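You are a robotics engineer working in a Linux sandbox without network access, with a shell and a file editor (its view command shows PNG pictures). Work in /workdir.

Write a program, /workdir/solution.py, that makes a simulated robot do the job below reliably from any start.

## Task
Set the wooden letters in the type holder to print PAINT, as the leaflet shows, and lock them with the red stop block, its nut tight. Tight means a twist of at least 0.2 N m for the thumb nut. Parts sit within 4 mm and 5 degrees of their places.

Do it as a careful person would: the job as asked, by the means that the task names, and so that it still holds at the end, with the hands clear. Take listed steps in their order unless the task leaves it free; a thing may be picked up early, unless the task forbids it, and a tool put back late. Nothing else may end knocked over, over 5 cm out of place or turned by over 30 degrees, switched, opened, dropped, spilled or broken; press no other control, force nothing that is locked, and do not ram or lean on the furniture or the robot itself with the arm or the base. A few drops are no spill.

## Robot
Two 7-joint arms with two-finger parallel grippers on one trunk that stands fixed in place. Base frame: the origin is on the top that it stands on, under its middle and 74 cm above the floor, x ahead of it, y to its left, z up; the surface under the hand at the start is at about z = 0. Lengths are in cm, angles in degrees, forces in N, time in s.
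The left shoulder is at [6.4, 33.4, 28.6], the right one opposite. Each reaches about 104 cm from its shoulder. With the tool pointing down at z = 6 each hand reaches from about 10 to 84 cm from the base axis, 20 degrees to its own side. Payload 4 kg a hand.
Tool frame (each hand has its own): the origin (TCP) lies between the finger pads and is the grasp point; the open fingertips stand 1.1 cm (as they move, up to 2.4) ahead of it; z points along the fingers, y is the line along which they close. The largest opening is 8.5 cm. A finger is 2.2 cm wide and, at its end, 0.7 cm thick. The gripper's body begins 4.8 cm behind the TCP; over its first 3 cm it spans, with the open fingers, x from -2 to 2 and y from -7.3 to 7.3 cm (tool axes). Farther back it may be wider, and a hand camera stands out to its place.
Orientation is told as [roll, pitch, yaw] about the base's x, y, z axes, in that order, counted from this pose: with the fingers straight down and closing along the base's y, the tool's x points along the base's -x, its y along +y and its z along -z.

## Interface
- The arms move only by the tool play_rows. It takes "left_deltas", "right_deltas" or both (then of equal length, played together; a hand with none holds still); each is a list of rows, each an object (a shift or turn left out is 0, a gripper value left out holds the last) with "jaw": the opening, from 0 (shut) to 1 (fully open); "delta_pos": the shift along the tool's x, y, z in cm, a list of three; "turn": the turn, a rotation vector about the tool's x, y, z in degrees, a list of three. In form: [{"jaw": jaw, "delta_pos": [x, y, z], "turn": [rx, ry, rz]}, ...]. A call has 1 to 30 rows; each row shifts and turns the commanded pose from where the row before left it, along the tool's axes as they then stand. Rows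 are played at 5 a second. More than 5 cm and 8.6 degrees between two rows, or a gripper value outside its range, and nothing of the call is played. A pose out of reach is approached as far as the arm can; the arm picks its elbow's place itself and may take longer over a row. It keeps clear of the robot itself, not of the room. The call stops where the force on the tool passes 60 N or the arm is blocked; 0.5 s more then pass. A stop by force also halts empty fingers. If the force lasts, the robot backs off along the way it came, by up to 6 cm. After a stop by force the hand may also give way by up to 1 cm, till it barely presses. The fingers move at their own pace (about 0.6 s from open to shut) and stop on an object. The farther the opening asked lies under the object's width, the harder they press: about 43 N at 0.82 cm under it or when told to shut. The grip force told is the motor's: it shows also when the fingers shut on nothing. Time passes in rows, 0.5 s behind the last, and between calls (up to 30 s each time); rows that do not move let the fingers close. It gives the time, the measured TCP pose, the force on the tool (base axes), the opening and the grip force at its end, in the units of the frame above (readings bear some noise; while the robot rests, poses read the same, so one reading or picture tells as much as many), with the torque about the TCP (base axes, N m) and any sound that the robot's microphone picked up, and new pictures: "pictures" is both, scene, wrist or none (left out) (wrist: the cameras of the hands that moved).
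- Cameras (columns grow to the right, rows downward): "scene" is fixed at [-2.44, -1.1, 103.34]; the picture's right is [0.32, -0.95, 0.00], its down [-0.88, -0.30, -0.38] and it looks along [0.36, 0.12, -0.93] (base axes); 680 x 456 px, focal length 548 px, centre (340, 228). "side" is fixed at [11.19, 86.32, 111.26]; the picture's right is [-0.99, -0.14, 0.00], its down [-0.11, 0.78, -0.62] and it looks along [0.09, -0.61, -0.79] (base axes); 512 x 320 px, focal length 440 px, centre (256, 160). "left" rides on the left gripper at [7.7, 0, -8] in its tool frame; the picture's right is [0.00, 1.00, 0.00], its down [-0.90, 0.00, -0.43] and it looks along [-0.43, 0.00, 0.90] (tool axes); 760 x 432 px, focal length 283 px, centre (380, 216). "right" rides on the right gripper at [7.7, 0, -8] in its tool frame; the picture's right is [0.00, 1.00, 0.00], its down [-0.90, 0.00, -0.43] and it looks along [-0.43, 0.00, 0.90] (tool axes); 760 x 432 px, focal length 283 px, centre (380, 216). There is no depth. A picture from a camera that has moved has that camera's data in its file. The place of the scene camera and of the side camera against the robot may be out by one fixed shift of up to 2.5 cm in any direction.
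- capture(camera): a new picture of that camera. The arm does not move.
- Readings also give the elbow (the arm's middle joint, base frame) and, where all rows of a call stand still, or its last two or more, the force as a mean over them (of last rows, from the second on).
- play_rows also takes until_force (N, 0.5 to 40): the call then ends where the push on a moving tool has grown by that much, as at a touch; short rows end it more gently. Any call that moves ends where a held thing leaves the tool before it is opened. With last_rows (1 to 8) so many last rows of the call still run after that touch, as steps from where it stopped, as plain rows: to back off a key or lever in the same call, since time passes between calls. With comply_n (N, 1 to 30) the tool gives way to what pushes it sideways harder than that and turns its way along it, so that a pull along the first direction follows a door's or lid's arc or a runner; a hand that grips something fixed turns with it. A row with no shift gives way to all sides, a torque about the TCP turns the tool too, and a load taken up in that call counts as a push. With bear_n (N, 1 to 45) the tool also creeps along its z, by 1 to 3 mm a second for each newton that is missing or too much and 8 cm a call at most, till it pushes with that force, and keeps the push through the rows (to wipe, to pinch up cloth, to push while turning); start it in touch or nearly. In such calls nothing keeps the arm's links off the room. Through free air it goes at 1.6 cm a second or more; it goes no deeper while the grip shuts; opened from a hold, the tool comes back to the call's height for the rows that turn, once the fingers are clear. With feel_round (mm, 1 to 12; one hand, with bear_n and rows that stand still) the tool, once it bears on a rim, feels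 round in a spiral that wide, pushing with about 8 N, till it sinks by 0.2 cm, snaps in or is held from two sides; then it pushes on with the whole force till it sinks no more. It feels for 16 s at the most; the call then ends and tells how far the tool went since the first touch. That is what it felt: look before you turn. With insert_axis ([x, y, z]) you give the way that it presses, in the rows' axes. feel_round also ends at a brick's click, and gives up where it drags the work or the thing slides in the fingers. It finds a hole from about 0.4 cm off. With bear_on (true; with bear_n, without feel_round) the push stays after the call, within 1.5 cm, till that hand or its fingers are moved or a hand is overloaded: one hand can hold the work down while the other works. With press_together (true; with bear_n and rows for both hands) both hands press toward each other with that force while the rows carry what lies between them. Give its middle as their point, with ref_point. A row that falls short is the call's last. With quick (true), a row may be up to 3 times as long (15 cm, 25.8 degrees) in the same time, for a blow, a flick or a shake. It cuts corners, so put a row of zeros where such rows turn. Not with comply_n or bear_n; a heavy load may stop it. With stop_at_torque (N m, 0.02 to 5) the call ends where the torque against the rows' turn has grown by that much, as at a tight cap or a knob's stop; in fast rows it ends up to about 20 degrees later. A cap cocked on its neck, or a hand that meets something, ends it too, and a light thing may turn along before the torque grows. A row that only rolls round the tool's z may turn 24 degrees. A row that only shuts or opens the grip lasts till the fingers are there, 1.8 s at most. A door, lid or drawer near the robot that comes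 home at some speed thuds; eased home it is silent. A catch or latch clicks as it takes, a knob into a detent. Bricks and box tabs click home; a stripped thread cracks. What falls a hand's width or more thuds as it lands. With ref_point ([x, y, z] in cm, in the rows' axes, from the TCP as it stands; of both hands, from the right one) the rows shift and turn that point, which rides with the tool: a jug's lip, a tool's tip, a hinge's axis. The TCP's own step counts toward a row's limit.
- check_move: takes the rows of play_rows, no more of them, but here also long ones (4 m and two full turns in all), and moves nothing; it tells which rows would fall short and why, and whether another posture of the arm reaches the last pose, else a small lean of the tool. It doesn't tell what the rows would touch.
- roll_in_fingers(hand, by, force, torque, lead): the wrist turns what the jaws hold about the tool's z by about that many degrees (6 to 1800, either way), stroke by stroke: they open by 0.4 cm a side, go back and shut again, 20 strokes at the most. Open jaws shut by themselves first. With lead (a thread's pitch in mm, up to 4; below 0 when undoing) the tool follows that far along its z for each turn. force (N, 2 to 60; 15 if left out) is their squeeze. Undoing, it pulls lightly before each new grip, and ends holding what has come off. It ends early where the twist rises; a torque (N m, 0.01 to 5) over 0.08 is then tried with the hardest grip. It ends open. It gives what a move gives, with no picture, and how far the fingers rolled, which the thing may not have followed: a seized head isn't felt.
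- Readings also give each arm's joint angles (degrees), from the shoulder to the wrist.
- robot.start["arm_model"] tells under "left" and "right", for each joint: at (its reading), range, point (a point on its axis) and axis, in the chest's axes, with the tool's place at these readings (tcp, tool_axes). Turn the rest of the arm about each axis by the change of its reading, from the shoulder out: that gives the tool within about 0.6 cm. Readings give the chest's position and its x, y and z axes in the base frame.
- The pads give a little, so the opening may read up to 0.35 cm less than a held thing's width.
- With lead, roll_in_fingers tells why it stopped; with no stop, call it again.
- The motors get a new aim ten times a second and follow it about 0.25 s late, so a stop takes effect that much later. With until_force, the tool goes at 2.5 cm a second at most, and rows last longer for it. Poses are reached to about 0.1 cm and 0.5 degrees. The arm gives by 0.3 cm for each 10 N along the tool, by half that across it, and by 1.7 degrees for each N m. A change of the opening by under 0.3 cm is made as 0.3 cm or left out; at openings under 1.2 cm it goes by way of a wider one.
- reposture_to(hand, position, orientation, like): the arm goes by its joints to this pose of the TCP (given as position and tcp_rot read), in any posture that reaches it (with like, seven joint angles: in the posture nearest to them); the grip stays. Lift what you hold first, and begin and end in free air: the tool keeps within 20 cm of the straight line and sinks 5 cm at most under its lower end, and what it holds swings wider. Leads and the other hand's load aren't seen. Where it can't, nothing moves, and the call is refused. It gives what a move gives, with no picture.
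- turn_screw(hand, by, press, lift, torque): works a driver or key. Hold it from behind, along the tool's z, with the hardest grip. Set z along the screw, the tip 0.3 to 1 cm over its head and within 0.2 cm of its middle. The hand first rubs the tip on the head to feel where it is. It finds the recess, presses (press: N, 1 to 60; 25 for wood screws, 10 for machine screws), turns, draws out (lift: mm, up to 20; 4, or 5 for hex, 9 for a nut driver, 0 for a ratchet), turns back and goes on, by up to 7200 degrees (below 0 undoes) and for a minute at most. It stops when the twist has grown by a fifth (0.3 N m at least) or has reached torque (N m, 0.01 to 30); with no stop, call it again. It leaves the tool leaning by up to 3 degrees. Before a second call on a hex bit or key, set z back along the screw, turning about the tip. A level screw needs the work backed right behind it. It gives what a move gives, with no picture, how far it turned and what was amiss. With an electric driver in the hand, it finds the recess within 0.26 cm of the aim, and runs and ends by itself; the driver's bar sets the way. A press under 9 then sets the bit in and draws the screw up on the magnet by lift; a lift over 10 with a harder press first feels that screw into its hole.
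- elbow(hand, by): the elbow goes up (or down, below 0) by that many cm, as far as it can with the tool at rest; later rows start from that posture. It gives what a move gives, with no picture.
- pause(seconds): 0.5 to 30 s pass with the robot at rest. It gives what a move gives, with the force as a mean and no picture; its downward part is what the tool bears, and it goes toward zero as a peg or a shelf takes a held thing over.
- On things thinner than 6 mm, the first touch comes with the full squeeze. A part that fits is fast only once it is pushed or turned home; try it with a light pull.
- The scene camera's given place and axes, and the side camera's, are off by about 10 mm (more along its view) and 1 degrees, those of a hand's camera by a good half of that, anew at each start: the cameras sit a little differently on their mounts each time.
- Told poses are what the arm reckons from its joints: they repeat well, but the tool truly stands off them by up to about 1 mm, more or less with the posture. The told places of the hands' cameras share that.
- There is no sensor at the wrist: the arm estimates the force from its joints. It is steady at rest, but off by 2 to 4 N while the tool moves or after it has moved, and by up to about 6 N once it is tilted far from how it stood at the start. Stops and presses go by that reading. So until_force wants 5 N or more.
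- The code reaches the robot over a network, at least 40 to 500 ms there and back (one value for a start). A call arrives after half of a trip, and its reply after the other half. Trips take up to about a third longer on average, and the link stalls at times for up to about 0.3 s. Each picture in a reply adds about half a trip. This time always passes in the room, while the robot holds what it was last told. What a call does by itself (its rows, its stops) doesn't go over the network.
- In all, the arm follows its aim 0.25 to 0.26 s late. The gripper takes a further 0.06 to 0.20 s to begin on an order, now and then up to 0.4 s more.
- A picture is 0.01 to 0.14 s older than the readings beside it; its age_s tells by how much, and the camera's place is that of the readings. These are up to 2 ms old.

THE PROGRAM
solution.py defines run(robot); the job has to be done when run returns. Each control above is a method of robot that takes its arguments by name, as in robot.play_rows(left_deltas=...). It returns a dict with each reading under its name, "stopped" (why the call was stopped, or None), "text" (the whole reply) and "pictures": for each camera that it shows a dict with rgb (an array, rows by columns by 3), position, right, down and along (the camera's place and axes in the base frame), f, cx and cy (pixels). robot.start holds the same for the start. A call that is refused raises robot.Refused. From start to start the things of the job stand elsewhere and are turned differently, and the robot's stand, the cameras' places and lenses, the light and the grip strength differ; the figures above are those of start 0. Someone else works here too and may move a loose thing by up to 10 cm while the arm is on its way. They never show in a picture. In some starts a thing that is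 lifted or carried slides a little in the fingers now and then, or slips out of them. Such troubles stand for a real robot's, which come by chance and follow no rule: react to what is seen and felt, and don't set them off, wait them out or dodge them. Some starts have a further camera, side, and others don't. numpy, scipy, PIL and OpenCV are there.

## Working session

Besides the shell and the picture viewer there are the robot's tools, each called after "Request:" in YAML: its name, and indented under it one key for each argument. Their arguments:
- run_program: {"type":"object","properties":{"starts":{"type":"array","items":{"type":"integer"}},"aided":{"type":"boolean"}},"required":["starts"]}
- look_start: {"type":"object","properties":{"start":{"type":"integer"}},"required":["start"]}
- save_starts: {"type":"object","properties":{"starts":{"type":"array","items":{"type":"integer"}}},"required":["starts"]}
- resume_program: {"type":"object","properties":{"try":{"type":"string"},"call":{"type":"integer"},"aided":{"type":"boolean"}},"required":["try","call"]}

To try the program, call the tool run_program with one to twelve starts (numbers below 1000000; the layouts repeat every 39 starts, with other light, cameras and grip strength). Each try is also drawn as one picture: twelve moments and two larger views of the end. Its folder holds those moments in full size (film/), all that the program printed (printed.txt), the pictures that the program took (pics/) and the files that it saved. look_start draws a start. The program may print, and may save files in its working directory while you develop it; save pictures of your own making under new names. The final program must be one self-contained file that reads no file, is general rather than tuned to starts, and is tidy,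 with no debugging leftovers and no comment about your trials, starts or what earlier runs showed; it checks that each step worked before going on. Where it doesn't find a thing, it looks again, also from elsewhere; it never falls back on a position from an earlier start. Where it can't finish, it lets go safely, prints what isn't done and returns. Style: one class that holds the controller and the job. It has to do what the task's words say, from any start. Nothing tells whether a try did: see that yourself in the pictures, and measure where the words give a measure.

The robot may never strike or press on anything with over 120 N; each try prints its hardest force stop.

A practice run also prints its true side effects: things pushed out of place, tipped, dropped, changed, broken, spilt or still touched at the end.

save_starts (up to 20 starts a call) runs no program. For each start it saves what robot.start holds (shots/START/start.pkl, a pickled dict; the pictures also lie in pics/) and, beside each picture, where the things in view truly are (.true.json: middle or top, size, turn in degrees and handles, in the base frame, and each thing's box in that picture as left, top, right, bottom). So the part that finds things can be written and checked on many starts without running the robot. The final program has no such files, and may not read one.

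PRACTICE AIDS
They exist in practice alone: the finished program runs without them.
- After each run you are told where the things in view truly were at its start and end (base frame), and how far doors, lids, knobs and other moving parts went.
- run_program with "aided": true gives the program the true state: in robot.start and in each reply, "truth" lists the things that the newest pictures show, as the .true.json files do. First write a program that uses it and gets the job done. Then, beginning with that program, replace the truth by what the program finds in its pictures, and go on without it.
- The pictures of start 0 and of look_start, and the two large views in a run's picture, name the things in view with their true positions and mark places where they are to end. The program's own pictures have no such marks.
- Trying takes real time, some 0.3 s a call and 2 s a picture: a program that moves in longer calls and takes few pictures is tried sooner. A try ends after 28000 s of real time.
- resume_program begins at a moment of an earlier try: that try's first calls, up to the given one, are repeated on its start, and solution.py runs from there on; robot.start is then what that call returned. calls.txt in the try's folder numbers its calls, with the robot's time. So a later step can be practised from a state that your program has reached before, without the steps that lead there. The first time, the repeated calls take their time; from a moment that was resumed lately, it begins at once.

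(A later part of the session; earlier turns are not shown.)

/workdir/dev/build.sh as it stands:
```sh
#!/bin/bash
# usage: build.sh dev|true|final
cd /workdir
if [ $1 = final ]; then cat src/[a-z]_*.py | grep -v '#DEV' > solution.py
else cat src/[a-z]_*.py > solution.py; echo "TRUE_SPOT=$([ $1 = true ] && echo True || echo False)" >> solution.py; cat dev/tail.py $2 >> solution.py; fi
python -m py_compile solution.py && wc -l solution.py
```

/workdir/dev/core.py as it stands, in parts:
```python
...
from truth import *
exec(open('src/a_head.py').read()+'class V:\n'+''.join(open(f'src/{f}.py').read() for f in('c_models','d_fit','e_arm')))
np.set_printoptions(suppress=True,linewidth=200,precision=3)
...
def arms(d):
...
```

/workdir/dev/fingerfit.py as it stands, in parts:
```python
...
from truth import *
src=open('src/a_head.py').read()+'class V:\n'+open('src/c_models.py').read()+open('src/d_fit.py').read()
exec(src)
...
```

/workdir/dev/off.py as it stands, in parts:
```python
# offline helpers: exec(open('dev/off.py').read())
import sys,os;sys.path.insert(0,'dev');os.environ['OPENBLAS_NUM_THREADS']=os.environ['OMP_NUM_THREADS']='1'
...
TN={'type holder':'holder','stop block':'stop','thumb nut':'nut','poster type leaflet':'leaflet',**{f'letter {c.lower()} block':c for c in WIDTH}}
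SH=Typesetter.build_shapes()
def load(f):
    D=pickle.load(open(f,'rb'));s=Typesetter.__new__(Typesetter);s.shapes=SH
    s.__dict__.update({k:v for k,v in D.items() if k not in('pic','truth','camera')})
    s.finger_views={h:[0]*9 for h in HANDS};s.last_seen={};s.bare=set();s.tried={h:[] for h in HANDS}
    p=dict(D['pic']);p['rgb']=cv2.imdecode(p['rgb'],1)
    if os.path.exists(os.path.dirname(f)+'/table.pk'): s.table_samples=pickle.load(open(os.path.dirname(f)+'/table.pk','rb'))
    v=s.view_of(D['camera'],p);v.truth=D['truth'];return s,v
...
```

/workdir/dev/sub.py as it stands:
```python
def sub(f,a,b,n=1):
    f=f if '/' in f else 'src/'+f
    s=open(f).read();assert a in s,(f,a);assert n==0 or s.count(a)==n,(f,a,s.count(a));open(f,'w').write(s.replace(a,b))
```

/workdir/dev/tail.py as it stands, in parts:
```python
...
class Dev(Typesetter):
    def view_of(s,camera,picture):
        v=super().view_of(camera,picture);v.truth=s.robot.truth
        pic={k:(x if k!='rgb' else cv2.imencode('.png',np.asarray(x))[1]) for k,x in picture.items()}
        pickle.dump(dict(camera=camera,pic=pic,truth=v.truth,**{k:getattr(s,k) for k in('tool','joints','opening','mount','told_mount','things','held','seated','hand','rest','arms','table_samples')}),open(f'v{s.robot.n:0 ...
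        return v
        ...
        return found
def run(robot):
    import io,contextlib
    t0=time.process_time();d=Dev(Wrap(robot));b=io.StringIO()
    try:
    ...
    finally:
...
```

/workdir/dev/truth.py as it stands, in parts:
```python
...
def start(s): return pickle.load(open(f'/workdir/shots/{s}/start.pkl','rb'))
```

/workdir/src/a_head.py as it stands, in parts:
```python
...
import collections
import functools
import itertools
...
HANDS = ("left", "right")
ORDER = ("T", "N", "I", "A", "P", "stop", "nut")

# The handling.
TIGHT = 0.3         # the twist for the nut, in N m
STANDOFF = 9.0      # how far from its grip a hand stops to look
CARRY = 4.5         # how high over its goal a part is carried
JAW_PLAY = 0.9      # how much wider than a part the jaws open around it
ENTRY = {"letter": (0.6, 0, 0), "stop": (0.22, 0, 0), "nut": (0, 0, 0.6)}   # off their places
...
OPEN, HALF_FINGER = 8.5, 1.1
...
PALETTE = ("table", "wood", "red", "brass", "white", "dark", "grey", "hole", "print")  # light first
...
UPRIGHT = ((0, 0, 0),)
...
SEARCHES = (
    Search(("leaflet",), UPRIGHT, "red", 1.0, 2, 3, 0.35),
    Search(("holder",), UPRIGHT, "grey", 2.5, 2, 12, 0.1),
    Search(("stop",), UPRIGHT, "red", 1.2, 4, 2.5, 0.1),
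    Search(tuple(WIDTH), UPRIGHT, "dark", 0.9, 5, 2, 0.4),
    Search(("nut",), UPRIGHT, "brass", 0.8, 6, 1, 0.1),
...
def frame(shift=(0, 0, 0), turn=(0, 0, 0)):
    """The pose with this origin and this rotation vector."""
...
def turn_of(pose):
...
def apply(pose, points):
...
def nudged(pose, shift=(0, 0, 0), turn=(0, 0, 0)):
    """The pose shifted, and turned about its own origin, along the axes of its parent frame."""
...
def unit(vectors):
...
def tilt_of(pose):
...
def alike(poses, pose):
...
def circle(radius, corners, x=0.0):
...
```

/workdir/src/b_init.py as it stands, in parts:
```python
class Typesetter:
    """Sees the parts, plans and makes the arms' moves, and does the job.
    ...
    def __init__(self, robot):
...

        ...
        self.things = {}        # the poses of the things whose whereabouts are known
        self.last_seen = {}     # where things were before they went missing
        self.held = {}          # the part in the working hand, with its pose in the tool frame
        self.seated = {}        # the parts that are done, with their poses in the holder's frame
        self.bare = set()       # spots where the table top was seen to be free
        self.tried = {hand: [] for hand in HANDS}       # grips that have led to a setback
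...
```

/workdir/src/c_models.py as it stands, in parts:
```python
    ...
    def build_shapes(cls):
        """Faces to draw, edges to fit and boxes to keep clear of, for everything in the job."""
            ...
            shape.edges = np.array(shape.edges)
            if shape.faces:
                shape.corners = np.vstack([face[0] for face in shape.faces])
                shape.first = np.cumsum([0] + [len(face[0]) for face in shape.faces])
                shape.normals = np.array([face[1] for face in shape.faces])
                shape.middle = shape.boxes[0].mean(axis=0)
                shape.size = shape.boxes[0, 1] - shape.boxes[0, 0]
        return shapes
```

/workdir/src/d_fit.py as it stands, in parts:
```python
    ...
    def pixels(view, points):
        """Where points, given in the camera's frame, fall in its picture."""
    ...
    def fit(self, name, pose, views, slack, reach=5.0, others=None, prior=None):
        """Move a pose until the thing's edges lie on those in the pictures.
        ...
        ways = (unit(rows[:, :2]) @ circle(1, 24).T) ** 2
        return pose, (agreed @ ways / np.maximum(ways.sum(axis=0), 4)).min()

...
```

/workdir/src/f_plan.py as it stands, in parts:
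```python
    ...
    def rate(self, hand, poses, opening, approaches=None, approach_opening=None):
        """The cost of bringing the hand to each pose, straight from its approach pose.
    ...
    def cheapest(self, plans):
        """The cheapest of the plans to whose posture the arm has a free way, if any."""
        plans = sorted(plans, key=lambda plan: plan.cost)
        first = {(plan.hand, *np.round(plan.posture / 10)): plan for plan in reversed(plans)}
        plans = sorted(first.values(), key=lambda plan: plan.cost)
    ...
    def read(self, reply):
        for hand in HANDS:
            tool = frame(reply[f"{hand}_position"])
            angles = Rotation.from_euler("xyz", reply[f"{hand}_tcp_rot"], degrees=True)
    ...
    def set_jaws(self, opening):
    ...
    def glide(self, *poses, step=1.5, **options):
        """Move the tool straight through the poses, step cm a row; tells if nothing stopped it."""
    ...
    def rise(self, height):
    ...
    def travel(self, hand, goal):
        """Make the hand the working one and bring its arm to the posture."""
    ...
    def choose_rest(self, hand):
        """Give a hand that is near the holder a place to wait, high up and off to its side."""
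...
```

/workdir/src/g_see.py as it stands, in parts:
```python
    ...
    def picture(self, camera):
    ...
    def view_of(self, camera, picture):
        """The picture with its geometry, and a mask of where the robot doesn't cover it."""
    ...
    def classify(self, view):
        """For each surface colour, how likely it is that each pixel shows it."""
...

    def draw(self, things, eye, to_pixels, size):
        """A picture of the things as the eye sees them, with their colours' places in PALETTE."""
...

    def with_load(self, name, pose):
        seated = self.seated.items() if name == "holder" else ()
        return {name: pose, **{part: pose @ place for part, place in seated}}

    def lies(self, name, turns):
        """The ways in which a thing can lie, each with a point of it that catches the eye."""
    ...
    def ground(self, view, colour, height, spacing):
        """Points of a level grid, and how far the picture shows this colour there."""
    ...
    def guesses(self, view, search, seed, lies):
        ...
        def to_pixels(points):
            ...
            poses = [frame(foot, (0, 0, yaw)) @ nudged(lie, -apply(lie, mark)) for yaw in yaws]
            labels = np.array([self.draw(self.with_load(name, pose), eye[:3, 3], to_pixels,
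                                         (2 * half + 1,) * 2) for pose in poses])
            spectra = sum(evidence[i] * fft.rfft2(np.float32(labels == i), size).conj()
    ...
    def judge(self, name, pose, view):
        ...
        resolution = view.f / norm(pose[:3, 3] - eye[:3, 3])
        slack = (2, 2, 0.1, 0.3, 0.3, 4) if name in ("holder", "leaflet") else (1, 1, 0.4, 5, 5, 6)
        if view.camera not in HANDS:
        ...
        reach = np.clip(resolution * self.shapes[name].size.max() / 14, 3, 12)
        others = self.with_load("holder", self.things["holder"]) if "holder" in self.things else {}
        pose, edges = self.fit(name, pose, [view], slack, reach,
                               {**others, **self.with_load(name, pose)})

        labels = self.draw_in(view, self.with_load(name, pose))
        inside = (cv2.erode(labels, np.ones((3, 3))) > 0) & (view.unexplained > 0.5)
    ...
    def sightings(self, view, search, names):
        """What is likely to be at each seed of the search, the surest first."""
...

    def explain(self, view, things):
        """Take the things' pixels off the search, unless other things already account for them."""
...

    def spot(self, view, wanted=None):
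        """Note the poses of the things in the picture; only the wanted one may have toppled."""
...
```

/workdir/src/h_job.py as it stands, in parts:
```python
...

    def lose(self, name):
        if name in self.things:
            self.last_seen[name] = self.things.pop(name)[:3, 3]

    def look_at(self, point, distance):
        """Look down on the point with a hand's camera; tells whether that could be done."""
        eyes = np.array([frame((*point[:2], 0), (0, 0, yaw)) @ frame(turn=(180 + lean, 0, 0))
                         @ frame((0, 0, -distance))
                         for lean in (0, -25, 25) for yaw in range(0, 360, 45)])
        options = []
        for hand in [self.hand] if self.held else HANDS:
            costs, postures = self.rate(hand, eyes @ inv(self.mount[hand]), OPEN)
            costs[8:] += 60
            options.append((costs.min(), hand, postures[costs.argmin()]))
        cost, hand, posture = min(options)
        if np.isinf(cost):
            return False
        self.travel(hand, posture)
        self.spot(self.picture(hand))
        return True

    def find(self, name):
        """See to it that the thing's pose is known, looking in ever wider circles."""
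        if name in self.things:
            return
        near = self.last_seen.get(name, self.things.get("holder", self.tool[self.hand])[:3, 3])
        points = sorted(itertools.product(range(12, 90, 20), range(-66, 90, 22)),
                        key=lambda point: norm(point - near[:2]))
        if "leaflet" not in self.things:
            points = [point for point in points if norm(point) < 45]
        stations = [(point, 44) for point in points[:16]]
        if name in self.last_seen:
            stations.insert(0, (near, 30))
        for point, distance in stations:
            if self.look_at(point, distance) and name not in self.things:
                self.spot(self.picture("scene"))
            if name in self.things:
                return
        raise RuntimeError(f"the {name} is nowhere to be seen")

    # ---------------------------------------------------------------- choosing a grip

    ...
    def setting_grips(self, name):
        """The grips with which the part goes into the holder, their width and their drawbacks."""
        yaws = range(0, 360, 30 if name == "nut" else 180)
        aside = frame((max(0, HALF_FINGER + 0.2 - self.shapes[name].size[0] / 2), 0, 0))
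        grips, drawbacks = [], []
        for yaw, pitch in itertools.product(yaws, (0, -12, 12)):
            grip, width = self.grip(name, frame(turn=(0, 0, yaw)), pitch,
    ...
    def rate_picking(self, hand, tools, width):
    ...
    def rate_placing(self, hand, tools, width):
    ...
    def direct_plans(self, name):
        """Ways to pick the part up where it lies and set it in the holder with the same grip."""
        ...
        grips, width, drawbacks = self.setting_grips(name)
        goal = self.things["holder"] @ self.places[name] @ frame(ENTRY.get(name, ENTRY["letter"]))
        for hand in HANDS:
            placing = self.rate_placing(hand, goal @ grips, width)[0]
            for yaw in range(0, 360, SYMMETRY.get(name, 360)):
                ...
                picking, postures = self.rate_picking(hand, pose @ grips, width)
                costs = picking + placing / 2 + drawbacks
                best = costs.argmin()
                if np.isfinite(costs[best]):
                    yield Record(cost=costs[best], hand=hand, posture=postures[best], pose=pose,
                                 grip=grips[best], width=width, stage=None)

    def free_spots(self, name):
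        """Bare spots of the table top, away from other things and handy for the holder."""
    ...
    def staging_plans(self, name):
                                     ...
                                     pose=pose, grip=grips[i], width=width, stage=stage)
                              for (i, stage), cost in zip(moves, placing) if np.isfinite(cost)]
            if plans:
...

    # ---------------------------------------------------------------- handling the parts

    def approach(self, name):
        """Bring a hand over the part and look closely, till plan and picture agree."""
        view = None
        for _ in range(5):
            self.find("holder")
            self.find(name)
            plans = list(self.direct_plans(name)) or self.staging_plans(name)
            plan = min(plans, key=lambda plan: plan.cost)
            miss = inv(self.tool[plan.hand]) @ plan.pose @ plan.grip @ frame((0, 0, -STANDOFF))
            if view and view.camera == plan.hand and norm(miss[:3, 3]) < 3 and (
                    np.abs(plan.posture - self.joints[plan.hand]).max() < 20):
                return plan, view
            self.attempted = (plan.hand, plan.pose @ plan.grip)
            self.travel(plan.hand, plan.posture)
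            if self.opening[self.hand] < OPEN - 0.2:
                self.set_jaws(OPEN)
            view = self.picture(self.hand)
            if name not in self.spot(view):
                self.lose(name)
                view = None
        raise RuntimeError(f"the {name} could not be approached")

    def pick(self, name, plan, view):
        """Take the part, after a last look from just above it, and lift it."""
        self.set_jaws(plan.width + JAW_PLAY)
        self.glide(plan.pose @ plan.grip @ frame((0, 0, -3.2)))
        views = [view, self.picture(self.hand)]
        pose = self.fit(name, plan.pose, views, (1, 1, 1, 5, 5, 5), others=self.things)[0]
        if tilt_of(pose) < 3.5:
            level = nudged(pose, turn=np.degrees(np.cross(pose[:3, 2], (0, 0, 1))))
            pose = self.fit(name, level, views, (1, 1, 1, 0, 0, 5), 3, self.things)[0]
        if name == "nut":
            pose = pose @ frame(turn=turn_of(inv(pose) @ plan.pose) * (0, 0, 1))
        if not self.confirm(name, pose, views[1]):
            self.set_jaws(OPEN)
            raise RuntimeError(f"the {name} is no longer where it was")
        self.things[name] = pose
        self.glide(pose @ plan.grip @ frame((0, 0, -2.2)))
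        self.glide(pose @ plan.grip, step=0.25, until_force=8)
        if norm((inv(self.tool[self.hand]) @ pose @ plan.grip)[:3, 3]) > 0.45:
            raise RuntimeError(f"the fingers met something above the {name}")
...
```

View /workdir/tmp/a.png

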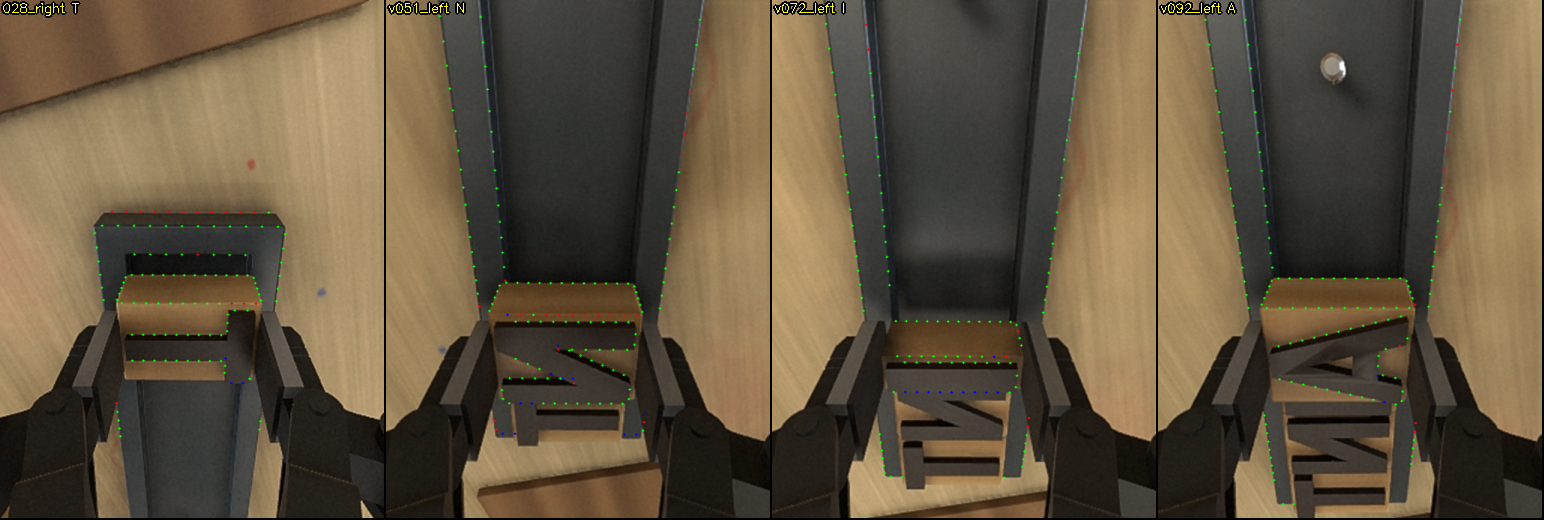

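```bash
cd /workdir; cp -r src tmp/src_bak1; python - <<'E'
exec(open('dev/sub.py').read())
# ---- shapes
sub('c_models.py','''            if shape.faces:
                shape.corners = np.vstack([face[0] for face in shape.faces])
                shape.first = np.cumsum([0] + [len(face[0]) for face in shape.faces])
                shape.normals = np.array([face[1] for face in shape.faces])
                shape.middle = shape.boxes[0].mean(axis=0)
                shape.size = shape.boxes[0, 1] - shape.boxes[0, 0]
        return shapes
''','''            if shape.faces:
                cls.index_faces(shape)
                shape.middle = shape.boxes[0].mean(axis=0)
                shape.size = shape.boxes[0, 1] - shape.boxes[0, 0]
        return shapes

    @staticmethod
    def index_faces(shape):
        shape.corners = np.vstack([face[0] for face in shape.faces])
        shape.first = np.cumsum([0] + [len(face[0]) for face in shape.faces])
        shape.normals = np.array([face[1] for face in shape.faces])

    def seat(self, name):
        """Count the part as done, and from now on as a piece of the holder."""
        part, holder, shift = self.shapes[name], self.shapes["holder"], self.places[name][:3, 3]
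        across = part.edges[(np.abs(unit(part.edges[:, 3:6])[:, 1]) > 0.9) & (part.edges[:, 13] == 0)]
        across[:, :3] += shift
        holder.edges = np.vstack([holder.edges, across])
        holder.boxes = np.vstack([holder.boxes, part.boxes + shift])
        holder.faces += [(corners + shift, normal, colour) for corners, normal, colour in part.faces]
        self.index_faces(holder)
        self.seated.append(name)
        self.things.pop(name, None)
''')
sub('b_init.py','''        self.last_seen = {}     # where things were before they went missing
        self.held = {}          # the part in the working hand, with its pose in the tool frame
        self.seated = {}        # the parts that are done, with their poses in the holder's frame
''','''        self.sharpness = {}     # with how many pixels per cm these were seen
        self.hints = {}         # where to look first for the others
        self.held = {}          # the part in the working hand, with its pose in the tool frame
        self.plan = None        # how the present part is to be handled
        self.seated = []        # the parts that are done
''')
# ---- seeing
sub('g_see.py','''    def with_load(self, name, pose):
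        seated = self.seated.items() if name == "holder" else ()
        return {name: pose, **{part: pose @ place for part, place in seated}}

''','')
s=open('src/g_see.py').read()
a=s.index('    def draw(self');b=s.index('    def lies(')
s=s[:a]+'''    def draw(self, name, pose, eye, to_pixels, size):
        """A picture of the thing as the eye sees it, with its colours' places in PALETTE."""
        labels = np.zeros(size, np.uint8)
        shape, local = self.shapes[name], (eye - pose[:3, 3]) @ pose[:3, :3]
        corners = np.int32(np.clip(to_pixels(apply(pose, shape.corners)), -4e3, 4e3) * 8)
        facing = ((local - shape.corners[shape.first[:-1]]) * shape.normals).sum(axis=1) > 0
        for i in np.flatnonzero(facing)[::1 if local[2] > shape.middle[2] * 2 else -1]:
            cv2.fillPoly(labels, [corners[shape.first[i]:shape.first[i + 1]]],
                         PALETTE.index(shape.faces[i][2]), cv2.LINE_8, 3)
        return labels

    def draw_in(self, view, name, pose):
        eye = self.eye(view)
        return self.draw(name, pose, eye[:3, 3], lambda at: self.pixels(view, apply(inv(eye), at)),
                         view.clear.shape)

'''+s[b:]
a=s.index('    def explain(')
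s=s[:a]+'''    def explain(self, view, name, pose):
        """Take the thing's pixels off the search, unless other things already account for them."""
        inside = self.draw_in(view, name, pose) > 0
        free = view.unexplained[inside].sum() > 0.7 * view.clear[inside].sum()
        view.unexplained[inside] *= not free
        return free

    def note(self, sighting, firm):
        """Keep a firm sighting unless a sharper one is at hand, and any other as a hint."""
        name = sighting.name
        if firm and (name not in self.things or sighting.resolution > min(8, self.sharpness[name])):
            self.things[name], self.sharpness[name] = sighting.pose, sighting.resolution
        self.hints[name] = sighting.pose[:3, 3]

    def spot(self, view, wanted=None):
        """Note the things and the free spots in the picture; the wanted one may have toppled."""
        view.shows, view.unexplained = self.classify(view), view.clear.copy()
        for name, pose in self.held.items():
            self.explain(view, name, self.tool[self.hand] @ pose)
        settled = {*self.seated, *self.held}
        view.log = []  #DEV
        for search in SEARCHES:
            upright = search.turns == UPRIGHT
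            names = [name for name in search.names
                     if name not in settled and (upright or name == wanted)]
            for sighting in self.sightings(view, search, names):
                name = sighting.name
                sighting.toppled = not upright; sighting.taken = False; view.log.append(sighting)  #DEV
                if (name not in settled and sighting.edges > 0.55 and sighting.colours > 0.55
                        and sighting.pattern > search.pattern
                        and sighting.seen > (0.3 if name == "leaflet" else 0.7)
                        and (name in LARGE or self.explain(view, name, sighting.pose))):
                    settled.add(name)
                    sighting.taken = True  #DEV
                    self.note(sighting, name == "leaflet" or (
                        view.camera in HANDS and (upright or sighting.resolution > 8)))
            for name in self.things.keys() & LARGE & set(search.names):
                labels = self.draw_in(view, name, self.things[name])
                view.unexplained *= np.isin(labels, (0, PALETTE.index("grey")))
        if view.camera in HANDS:
            points, table = self.ground(view, "table", 0, 1)
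            free = cv2.erode(cv2.blur(table, (3, 3)), np.ones((7, 7))) > 0.6
            self.bare.update(map(tuple, points[::2, ::2][free[::2, ::2]]))

    def measure_held(self, name, view):
        """Find how the part sits in the fingers, in which it may have slid."""
        view = Record(**{**vars(view), "carrier": np.eye(4)})
        fits = []
        for x, z, pitch in itertools.product((0, -0.4, 0.4), (0, 0.35, 0.7), (0, -9, 9)):
            guess = nudged(self.held[name], (x, 0, z), (0, pitch, 0))
            pose, quality = self.fit(name, guess, [view], (0.2, 0.03, 0.2, 0.3, 3, 0.3), 3)
            fits.append((quality - 0.3 * norm(pose - self.held[name]), quality, pose))
        _, quality, pose = max(fits, key=lambda fit: fit[0])
        print("  held", name, round(quality, 2), (pose - self.held[name])[:3, 3].round(2), turn_of(pose @ inv(self.held[name])).round(1))  #DEV
        if quality < 0.35:
            raise RuntimeError(f"the {name} has shifted in the fingers")
        self.held[name] = pose

    def track_holder(self, view):
        """Measure the holder afresh; tells whether it still is about where it was."""
        others = {**self.things, **{name: view.carrier @ pose for name, pose in self.held.items()}}
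        pose, quality = max((self.fit("holder", self.things["holder"], [view],
                                      (1, 1, 0.1, 0.2, 0.2, 3), reach, others)
                             for reach in (4, 10)), key=lambda fit: fit[1])
        print("  holder", round(quality, 2), (inv(self.things["holder"]) @ pose)[:3, 3].round(2), turn_of(pose @ inv(self.things["holder"])).round(1))  #DEV
        if quality > 0.4:
            self.things["holder"] = pose
        else:
            self.lose("holder")
        return quality > 0.4

    def sits(self, name, view, height=0.0):
        """Whether the picture shows the part in its place, or up to that height above it."""
        place = self.things["holder"] @ self.places[name] @ frame((0, 0, height / 2))
        pose, quality = self.fit(name, place, [view], (0.3, 0.3, 0.02 + height, 0.5, 0.5, 2),
                                 4 + 5 * height, self.things)
        miss = inv(place) @ pose
        print("  sits", name, round(quality, 2), miss[:3, 3].round(2), turn_of(miss).round(1))  #DEV
        return quality > 0.5 and norm(miss[:3, 3]) < 0.22 + height / 2 and tilt_of(miss) < 3

'''
open('src/g_see.py','w').write(s)
sub('g_see.py','''self.draw(self.with_load(name, pose), eye[:3, 3], to_pixels,
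                                         (2 * half + 1,) * 2) for pose in poses])''','''self.draw(name, pose, eye[:3, 3], to_pixels, (2 * half + 1,) * 2)
                               for pose in poses])''')
sub('g_see.py','''        others = self.with_load("holder", self.things["holder"]) if "holder" in self.things else {}
        pose, edges = self.fit(name, pose, [view], slack, reach,
                               {**others, **self.with_load(name, pose)})

        labels = self.draw_in(view, self.with_load(name, pose))''','''        others = {other: self.things[other] for other in self.things.keys() & LARGE}
        pose, edges = self.fit(name, pose, [view], slack, reach, others)

        labels = self.draw_in(view, name, pose)''')
sub('g_see.py','name in ("holder", "leaflet")','name in LARGE')
sub('a_head.py','''"stop", "nut")
''','''"stop", "nut")
LARGE = {"leaflet", "holder"}
''')

# ---- job
s=open('src/h_job.py').read()
a=s.index('    def lose(');b=s.index('    # ---------------------------------------------------------------- choosing a grip')
s=s[:a]+'''    def lose(self, name):
        if name in self.things:
            self.hints[name] = self.things.pop(name)[:3, 3]

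    def look_at(self, point, distance, wanted=None):
        """Look down on the point with a hand's camera; tells whether that could be done."""
        eyes = np.array([frame((*point[:2], 0), (0, 0, yaw)) @ frame(turn=(180 + lean, 0, 0))
                         @ frame((0, 0, -distance))
                         for lean in (0, -25, 25) for yaw in range(0, 360, 45)])
        plans = []
        for hand in [self.hand] if self.held else HANDS:
            costs, postures = self.rate(hand, eyes @ inv(self.mount[hand]), OPEN)
            costs[8:] += 60
            plans += [Record(cost=cost, hand=hand, posture=posture)
                      for cost, posture in zip(costs, postures) if np.isfinite(cost)]
        plan = self.cheapest(plans)
        if plan:
            self.travel(plan.hand, plan.posture)
            self.spot(self.picture(plan.hand), wanted)
        return bool(plan)

    def find(self, name):
        """See to it that the thing's pose is known: follow hints, else look in widening circles."""
        near = self.hints.get(name, self.things.get("holder", self.tool[self.hand])[:3, 3])
        points = sorted(itertools.product(range(12, 90, 20), range(-66, 90, 22)),
                        key=lambda point: norm(point - near[:2]))
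        points = [point for point in points if "leaflet" in self.things or norm(point) < 45][:16]
        followed = []
        while name not in self.things:
            hint = self.hints.pop(name, None)
            if hint is not None and all(norm(hint - earlier) > 5 for earlier in followed):
                followed.append(hint)
                moved = self.look_at(hint, 30, name)
            elif points:
                moved = self.look_at(points.pop(0), 40, name)
            else:
                raise RuntimeError(f"the {name} is nowhere to be seen")
            if moved and name not in {**self.things, **self.hints}:
                self.spot(self.picture("scene"))

'''+s[b:]
a=s.index('    def approach(')
s=s[:a]+'''    def approach(self, name):
        """Plan a grip and look closely from there, till plan and picture agree; gives the view."""
        view = None
        for _ in range(5):
            self.find("holder")
            self.find(name)
            plan = self.cheapest(self.direct_plans(name)) or self.staging_plan(name)
            if not plan:
                self.lose(name)
                raise RuntimeError(f"there is no way to grip the {name}")
            self.plan = plan
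            if view and view.camera == plan.hand and alike(
                    plan.pose @ plan.grip @ frame((0, 0, -STANDOFF)), view.carrier):
                return view
            self.travel(plan.hand, plan.posture)
            if self.opening[self.hand] < OPEN - 0.2:
                self.set_jaws(OPEN)
            self.lose(name)
            view = self.picture(self.hand)
            self.spot(view, name)
            view = view if name in self.things else None
        raise RuntimeError(f"the {name} could not be approached")

    def straddle(self, name, view):
        """Bring the open fingers down around the part, after a last look from just above it."""
        plan = self.plan
        self.set_jaws(plan.width + JAW_PLAY)
        self.glide(plan.pose @ plan.grip @ frame((0, 0, -3.2)))
        views = [view, self.picture(self.hand)]
        pose = self.fit(name, plan.pose, views, (1, 1, 1, 5, 5, 5), others=self.things)[0]
        if tilt_of(pose) < 3.5:
            level = nudged(pose, turn=np.degrees(np.cross(pose[:3, 2], (0, 0, 1))))
            pose = self.fit(name, level, views, (1, 1, 1, 0, 0, 5), 3, self.things)[0]
        if name == "nut":
            pose = pose @ frame(turn=turn_of(inv(pose) @ plan.pose) * (0, 0, 1))
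        quality = self.fit(name, pose, views[1:], (0.1, 0.1, 0.1, 1, 1, 1), 2, self.things)[1]
        print("  close", name, round(quality, 2), pose[:3, 3].round(2), round(tilt_of(pose), 1), (inv(plan.pose) @ pose)[:3, 3].round(2), turn_of(inv(plan.pose) @ pose).round(1))  #DEV
        if quality < 0.4:
            raise RuntimeError(f"the {name} is no longer where it was")
        self.things[name] = pose
        self.glide(pose @ plan.grip @ frame((0, 0, -2.2)))
        self.glide(pose @ plan.grip, step=0.25, until_force=8)
        if norm((inv(self.tool[self.hand]) @ pose @ plan.grip)[:3, 3]) > 0.45:
            raise RuntimeError(f"the fingers met something above the {name}")

    def take(self, name):
        """Shut the fingers, which centres and squares the part between them, and lift it."""
        self.set_jaws(self.plan.width - 0.8)
        miss = inv(self.tool[self.hand]) @ self.things[name] @ self.plan.grip
        self.held[name] = (frame(miss[:3, 3] * (1, 0, 1), turn_of(miss) * (0, 1, 0))
                           @ inv(self.plan.grip))
        self.lose(name)
        self.check_hold(name)
        self.rise(CARRY + 1)
        self.check_hold(name)

    def holding(self):
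        return -0.4 < self.opening[self.hand] - self.plan.width < 0.25

    def check_hold(self, name):
        if not self.holding():
            raise RuntimeError(f"the {name} isn't properly in the fingers")

    def carry(self, name, *goals):
        """Bring the held part to just above the handiest of the goals."""
        tools = np.array([nudged(goal, (0, 0, lift)) for goal in goals for lift in (0, 1)])
        costs, postures = self.rate_placing(self.hand, tools @ inv(self.held[name]),
                                            self.plan.width)
        costs[1::2] += 300
        plan = self.cheapest(Record(cost=cost, hand=self.hand, posture=posture)
                             for cost, posture in zip(costs, postures) if np.isfinite(cost))
        if not plan:
            raise RuntimeError(f"the {name} can't be put in place as it is held")
        self.travel(self.hand, plan.posture)
        self.check_hold(name)

    def release(self, name):
        """Open the fingers a little and draw them back."""
        self.things[name] = self.tool[self.hand] @ self.held.pop(name)
        self.set_jaws(max(self.opening[self.hand], self.plan.width - 0.2) + JAW_PLAY)
        self.withdraw()

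    def withdraw(self):
        self.glide(self.tool[self.hand] @ frame((0, 0, -7)))

    def put_down(self, name):
        """Lower the held part until it stands, and let go."""
        tool = self.tool[self.hand]
        height = apply(tool @ self.held[name], self.shapes[name].corners)[:, 2].min()
        self.glide(nudged(tool, (0, 0, -height - 0.1)), step=0.25, until_force=8)
        self.release(name)

    def entry(self, name):
        """The pose in which the part goes into the holder, a little off its place."""
        return self.things["holder"] @ self.places[name] @ frame(ENTRY.get(name, ENTRY["letter"]))

    def aim(self, name):
        """Measure the held part and the holder in one picture; tells if the holder was there."""
        self.check_hold(name)
        view = self.picture(self.hand)
        self.measure_held(name, view)
        return self.track_holder(view)

    def lower(self, name):
        """Take the held part to the holder and down to its rim; gives the tool's pose for entry."""
        hover = (0, 0, {"stop": 3.1, "nut": 1.0}.get(name, 1.6))
        for _ in range(4):
            self.find("holder")
            self.carry(name, self.entry(name))
            if self.aim(name):
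                self.glide(nudged(self.entry(name), hover) @ inv(self.held[name]), step=0.7)
                if self.aim(name):
                    return self.entry(name) @ inv(self.held[name])
            self.rise(CARRY)
        raise RuntimeError("the holder could not be measured")

    def height_over(self, pose):
        return self.tool[self.hand][2, 3] - pose[2, 3]

    def insert(self, name):
        """Set the held block in the channel, feeling round where it catches on the rim."""
        goal = self.lower(name)
        for radius in (0.08, 0.14, 0.2, 0):
            self.glide(nudged(goal, (0, 0, self.height_over(goal) - 0.15)), step=0.2)
            self.glide(nudged(goal, (0, 0, -0.05)), step=0.15, until_force=8)
            self.check_hold(name)
            height = self.height_over(goal)
            if height < 0.35:
                return nudged(goal, (0, 0, height + 0.05))
            if radius:
                ring = [nudged(goal, (*offset, height - 0.15)) for offset in circle(radius, 8)]
                self.glide(*ring, ring[0], nudged(goal, (0, 0, height + 0.05)))
        raise RuntimeError(f"the {name} doesn't go into the channel")

    def slide_home(self, name, start):
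        """Slide the held block along the channel until it meets what is there."""
        gap, along = ENTRY.get(name, ENTRY["letter"])[0], self.things["holder"][:3, 0]
        home = nudged(start, -gap * along)
        for _ in range(3):
            self.glide(nudged(home, -0.25 * along), step=0.08, until_force=8)
            if (self.tool[self.hand] - home)[:3, 3] @ along < 0.1:
                break

    def on_stud(self):
        miss = inv(self.entry("nut")) @ self.things["nut"]
        return norm(miss[:2, 3]) < 0.35 and tilt_of(miss) < 12

    def start_nut(self):
        """Set the held nut on the stud."""
        goal = self.lower("nut")
        self.glide(nudged(goal, (0, 0, 0.4)), step=0.2)
        self.glide(nudged(goal, (0, 0, -0.3)), step=0.1, until_force=6)
        self.check_hold("nut")
        self.things["nut"] = self.tool[self.hand] @ self.held.pop("nut")

    def tighten(self):
        """Roll the nut down its thread until it takes the twist."""
        for _ in range(5):
            reply = self.read(self.robot.roll_in_fingers(hand=self.hand, by=1800, force=15,
                                                         torque=TIGHT, lead=1.0))
            if reply["stopped"] or not self.sits("nut", self.picture(self.hand), ENTRY["nut"][2]):
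                break
        self.withdraw()
        if "torque asked" not in (reply["stopped"] or ""):
            raise RuntimeError("the nut didn't come tight")

    def recover(self, name):
        """After a setback, put down what is still in the hand and get clear."""
        if self.plan:
            self.tried[self.plan.hand].append(self.plan.pose @ self.plan.grip)
        if self.held and self.holding():
            self.rise(max(0, 9 - self.tool[self.hand][2, 3]))
            pose = self.tool[self.hand] @ self.held[name]
            foot = *pose[:2, 3], apply(pose, self.shapes[name].corners)[:, 2].min()
            with contextlib.suppress(RuntimeError, self.robot.Refused):
                self.carry(name, *(nudged(pose, spot - foot) for spot in self.free_spots(pose)))
            self.put_down(name)
        elif self.held:
            self.release(name)
            self.lose(name)
        elif self.tool[self.hand][2, 3] < 9:
            self.withdraw()

    # ---------------------------------------------------------------- the job

    def survey(self):
        """Raise the hands, find the leaflet and the holder, and clear the space over them."""
        pictures = self.robot.start["pictures"]
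        for camera in pictures:
            self.spot(self.view_of(camera, pictures[camera]))
        for self.hand in HANDS:
            self.rise(max(0, 36 - self.tool[self.hand][2, 3]))
            self.spot(self.picture(self.hand))
        self.rest = dict(self.joints)
        self.find("leaflet")
        self.find("holder")
        for hand in reversed(HANDS):
            self.choose_rest(hand)
        self.spot(self.picture("scene"))
        self.look_at(self.things["holder"][:3, 3], 40)

    def set_part(self, name):
        """Take the part to its place, or to a spot where it can be gripped better."""
        self.plan = None
        self.straddle(name, self.approach(name))
        if name == "nut" and self.on_stud():
            self.tighten()
        else:
            self.take(name)
            if self.plan.stage is not None:
                self.carry(name, self.plan.stage)
                self.put_down(name)
                return
            if name == "nut":
                self.start_nut()
                self.tighten()
            else:
                self.slide_home(name, self.insert(name))
                self.release(name)
        view = self.picture(self.hand)
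        if not (self.track_holder(view) and self.sits(name, view)):
            raise RuntimeError(f"the {name} doesn't sit in its place")
        self.seat(name)

    def work(self):
        troubles = RuntimeError, self.robot.Refused
        try:
            self.survey()
            for name in ORDER:
                for _ in range(ATTEMPTS):
                    try:
                        self.set_part(name)
                    except troubles as trouble:
                        print(f"Setback: {trouble}")
                        self.recover(name)
                    if name in self.seated:
                        break
                else:
                    break
        except troubles as trouble:
            print(f"Giving up: {trouble}")
        with contextlib.suppress(*troubles):
            for name in list(self.held):
                self.put_down(name)
            self.travel(self.hand, self.rest[self.hand])
        left = ORDER[len(self.seated):]
        print(f"Not done: {', '.join(left)} not in place, the type isn't locked." if left
              else "PAINT is set and locked.")


def run(robot):
    Typesetter(robot).work()
'''
open('src/h_job.py','w').write(s)
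sub('a_head.py','import functools','import contextlib\nimport functools')
sub('a_head.py','STANDOFF = 9.0 ','ATTEMPTS = 12       # how often a part is tackled at the most\nSTANDOFF = 9.0 ')
sub('h_job.py','''        goal = self.things["holder"] @ self.places[name] @ frame(ENTRY.get(name, ENTRY["letter"]))
        for hand in HANDS:
            placing = self.rate_placing(hand, goal @ grips, width)[0]''','''        for hand in HANDS:
            placing = self.rate_placing(hand, self.entry(name) @ grips, width)[0]''')
s=open('src/h_job.py').read()
a=s.index('    def free_spots(');b=s.index('    # ---------------------------------------------------------------- handling')
s=s[:a]+'''    def free_spots(self, pose):
        """Bare spots of the table top, clear of things and near both the pose and the holder."""
        spots = np.array([*self.bare] or [pose[:3, 3] * (1, 1, 0)], float)
        gaps = [norm(spots - self.arms[hand].points[0] * (1, 1, 0), axis=1) - 21 for hand in HANDS]
        gaps.append(norm(spots, axis=1) - 10)
        for name, other in self.things.items():
            (low, high), local = self.shapes[name].boxes[0], apply(inv(other), spots)
            if other is not pose:
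                gaps.append(norm(np.maximum(0, np.maximum(low - local, local - high)), axis=1))
        drawback = (norm(spots - self.things.get("holder", pose)[:3, 3], axis=1)
                    + 0.5 * norm(spots - pose[:3, 3], axis=1)
                    + 15 * np.maximum(0, 8 - np.min(gaps, axis=0)))
        return spots[np.argsort(drawback)[:25:6]]

    def staging_plans(self, name, spot, righting):
        """Ways to move an awkward part to the spot, and if asked to roll it nearer to upright."""
        pose = self.things[name]
        facings = [frame(turn=turn) for turn in Rotation.create_group("O").as_rotvec(degrees=True)]
        facings.sort(key=lambda facing: tilt_of(pose @ facing))
        allowed = tilt_of(facings[0]) + 1 - 45 * righting
        manners = list(itertools.product((0, -22, 22, 40, 55), (0, -0.8, 0.8)))
        for hand, facing in itertools.product(HANDS, facings[:4]):
            stages = [frame(spot, (0, 0, yaw)) @ frame(turn=(0, roll, 0)) @ inv(facing)
                      for roll in (0, -77, 77) for yaw in range(0, 360, 45)]
            stages = [nudged(stage, (0, 0, -apply(stage, self.shapes[name].corners)[:, 2].min()))
                      for stage in stages if tilt_of(stage) < allowed]
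            if not stages:
                continue
            grips, (width, *_) = zip(*(self.grip(name, facing, pitch, 0.35, shift)
                                       for pitch, shift in manners))
            picking, postures = self.rate_picking(hand, pose @ np.array(grips), width)
            picking += np.abs(manners) @ (2, 50)
            moves = list(itertools.product(np.flatnonzero(np.isfinite(picking)), stages))
            if moves:
                tools = np.array([stage @ grips[i] for i, stage in moves])
                for (i, stage), placing in zip(moves, self.rate_placing(hand, tools, width)[0]):
                    yield Record(cost=picking[i] + placing / 2, hand=hand, posture=postures[i],
                                 pose=pose, grip=grips[i], width=width, stage=stage)

    def choose_plan(self, name):
        """The best way to handle the part: straight to the holder, or else via a free spot."""
        options = [self.direct_plans(name)]
        options += [self.staging_plans(name, spot, righting) for righting in (True, False)
                    for spot in self.free_spots(self.things[name])]
        return next(filter(None, map(self.cheapest, options)), None)

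'''+s[b:]
open('src/h_job.py','w').write(s)
sub('h_job.py','self.cheapest(self.direct_plans(name)) or self.staging_plan(name)','self.choose_plan(name)')
sub('f_plan.py','''        plans = sorted(plans, key=lambda plan: plan.cost)
        first''','''        plans = sorted((plan for plan in plans if plan.cost < np.inf), key=lambda plan: plan.cost)
        first''')
sub('h_job.py',' if np.isfinite(cost)]',']')
sub('h_job.py',' if np.isfinite(cost))',')')
sub('h_job.py','''                costs = picking + placing / 2 + drawbacks
                best = costs.argmin()
                if np.isfinite(costs[best]):
                    yield Record(cost=costs[best], hand=hand, posture=postures[best], pose=pose,
                                 grip=grips[best], width=width, stage=None)
''','''                for cost, posture, grip in zip(picking + placing / 2 + drawbacks, postures, grips):
                    yield Record(cost=cost, hand=hand, posture=posture, pose=pose, grip=grip,
                                 width=width, stage=None)
''')
sub('h_job.py','''        yaws = range(0, 360, 30 if name == "nut" else 180)
''','''        yaws, pitches = (range(0, 360, 30), (0,)) if name == "nut" else ((0, 180), (0, -12, 12))
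''')
sub('h_job.py','itertools.product(yaws, (0, -12, 12))','itertools.product(yaws, pitches)')

# ---- dev tools
s=open('dev/tail.py').read()
a=s.index('    def spot(');b=s.index('def run(robot)')
s=s[:a]+'''    def spot(s,view,wanted=None):
        t0=time.process_time();super().spot(view,wanted)
        T={TN[t['name']]:t for t in view.truth or [] if t['name'] in TN};F={r.name:r for r in view.log if r.taken}
        def d(r):
            if r.name=='leaflet': return ''
            if r.name in T: return '%.1f'%norm(apply(r.pose,s.shapes[r.name].middle)[:2]-T[r.name]['centre'][:2])
            return '(%.0f,%.0f)'%tuple(r.pose[:2,3])
        print('  spot',wanted,round(time.process_time()-t0,1),'s',' '.join(n+':'+d(r)+('/t%.0f'%tilt_of(r.pose) if tilt_of(r.pose)>5 and n!='leaflet' else '') for n,r in F.items()),'missed',[n for n in T if n not in F and n not in s.seated])
    def choose_plan(s,name):
        t0=time.process_time();p=super().choose_plan(name)
        print('  plan',name,round(time.process_time()-t0,1),'s',p and (p.hand,round(p.cost),p.width,p.stage is not None and p.stage[:3,3].round(1).tolist()));return p
'''+s[b:]
s=s.replace("'rest','arms','table_samples')","'rest','arms','table_samples','places','sharpness','bare','tried')").replace("pickle.dump(dict(camera","pickle.dump(dict(plan=s.plan and vars(s.plan),camera")
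open('dev/tail.py','w').write(s)
sub('dev/off.py',"s.shapes=SH\n","s.shapes=dict(SH,holder=copy.deepcopy(SH['holder']));s.bare=set();s.tried={h:[] for h in HANDS};s.sharpness=collections.defaultdict(float);s.places=PL\n")
sub('dev/off.py',"s.last_seen={};s.bare=set();s.tried={h:[] for h in HANDS}","s.hints={};s.seated=[];[s.seat(n) for n in D['seated']];s.plan=D.get('plan') and Record(**D['plan'])")
sub('dev/off.py',"SH=Typesetter.build_shapes()","import copy;SH=Typesetter.build_shapes();PL=Typesetter(Record(start=start(0))).places")
E
dev/build.sh dev; cat > tmp/t1.py <<'E'
exec(open('dev/off.py').read())
import io,contextlib
for r in sys.argv[1:]:
  o=[]
  for f in sorted(glob.glob(r+'/v*')):
    D=pickle.load(open(f,'rb'))
    if not D['held'] or 'holder' not in D['things']: continue
    s,v=load(f);n=next(iter(s.held));b=io.StringIO();h=s.held[n]
    with contextlib.redirect_stdout(b):
        try: s.measure_held(n,v)
        except RuntimeError: pass
        s.track_holder(v)
    L=b.getvalue().split('\n');o.append(f"{n}:{L[0].split()[2]}/{turn_of(s.held[n]@inv(h))[1]:.0f}/{L[1].split()[1]}")
  print(r,*o)
E
python tmp/t1.py runs/009_start{2,3,21,23,8}
```

```text
1383 solution.py
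runs/009_start2 T:0.95/0/0.01 T:0.94/-2/0.01 N:0.86/0/1.0 N:0.89/-1/0.76 I:0.52/-6/0.91 I:0.81/1/0.89 A:0.74/-0/0.6 A:0.85/-1/0.57 P:0.74/-1/0.9 P:0.88/0/0.8 stop:0.85/-1/0.64 stop:0.92/0/0.54 nut:1.0/1/0.95 nut:0.91/0/0.91 nut:0.31/-0/0.3 nut:0.81/2/0.42
runs/009_start3 T:0.9/-0/0.76 T:0.92/-0/0.78 N:0.69/0/0.0 N:0.86/-1/0.98 I:0.56/-0/0.98 I:0.75/-0/0.84 A:0.92/-1/0.93 A:0.94/0/0.67
runs/009_start21 T:0.88/0/0.7 T:0.94/-0/0.66 N:0.74/1/0.5 N:0.78/-1/0.72 I:0.84/-1/0.88 I:0.68/0/0.87 A:0.87/-1/0.86 A:0.93/0/0.86 P:0.76/-1/0.94 P:0.82/0/0.77 P:0.6/-1/0.74 P:0.87/0/0.78
runs/009_start23 T:0.9/-2/0.0 T:0.91/-1/0.0 N:0.84/0/0.98 N:0.76/-2/0.86
runs/009_start8 T:0.41/2/0.77 T:0.88/0/0.75 N:0.82/0/0.82 N:0.83/-2/0.83 I:0.83/1/0.93 I:0.78/1/0.93 I:0.5/7/0.89 I:0.76/0/0.93 A:0.83/-1/0.86 A:0.94/0/0.82 P:0.74/-1/0.85 P:0.74/0/0.77 stop:0.85/-1/0.77 stop:1.0/0/0.66 nut:1.0/1/0.88 nut:1.0/0/0.93 nut:0.28/-0/0.36 nut:0.31/0/0.22 nut:0.46/8/0.25 nut:0.49/-10/0.17 nut:0.6/-11/0.16 nut:0.63/-8/0.19 nut:0.79/-9/0.08 nut:0.63/10/0.34 nut:0.35/0/0.31 nut:0.74/6/0.31 nut:0.4/-10/0.14 nut:0.59/-1/0.43
```

```bash
cd /workdir; python - <<'E'
exec(open('dev/sub.py').read())
sub('d_fit.py','(agreed @ ways / np.maximum(ways.sum(axis=0), 4)).min()','((agreed @ ways + 0.9) / (ways.sum(axis=0) + 2)).min() * (len(rows) > 10)')
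E
dev/build.sh dev; ls; ls runs/009_start3 | head -20; du -sh runs
```

```text
1383 solution.py
__pycache__
dev
pics
runs
shots
solution.py
src
start0
tmp
calls.txt
film
film.png
log.txt
pics
printed.txt
solution.py
v000_left.pkl
v000_right.pkl
v000_scene.pkl
v000_side.pkl
v005_right.pkl
v007_left.pkl
v008_scene.pkl
v011_left.pkl
v017_right.pkl
v020_right.pkl
v026_right.pkl
v028_right.pkl
v034_right.pkl
512M	runs
```

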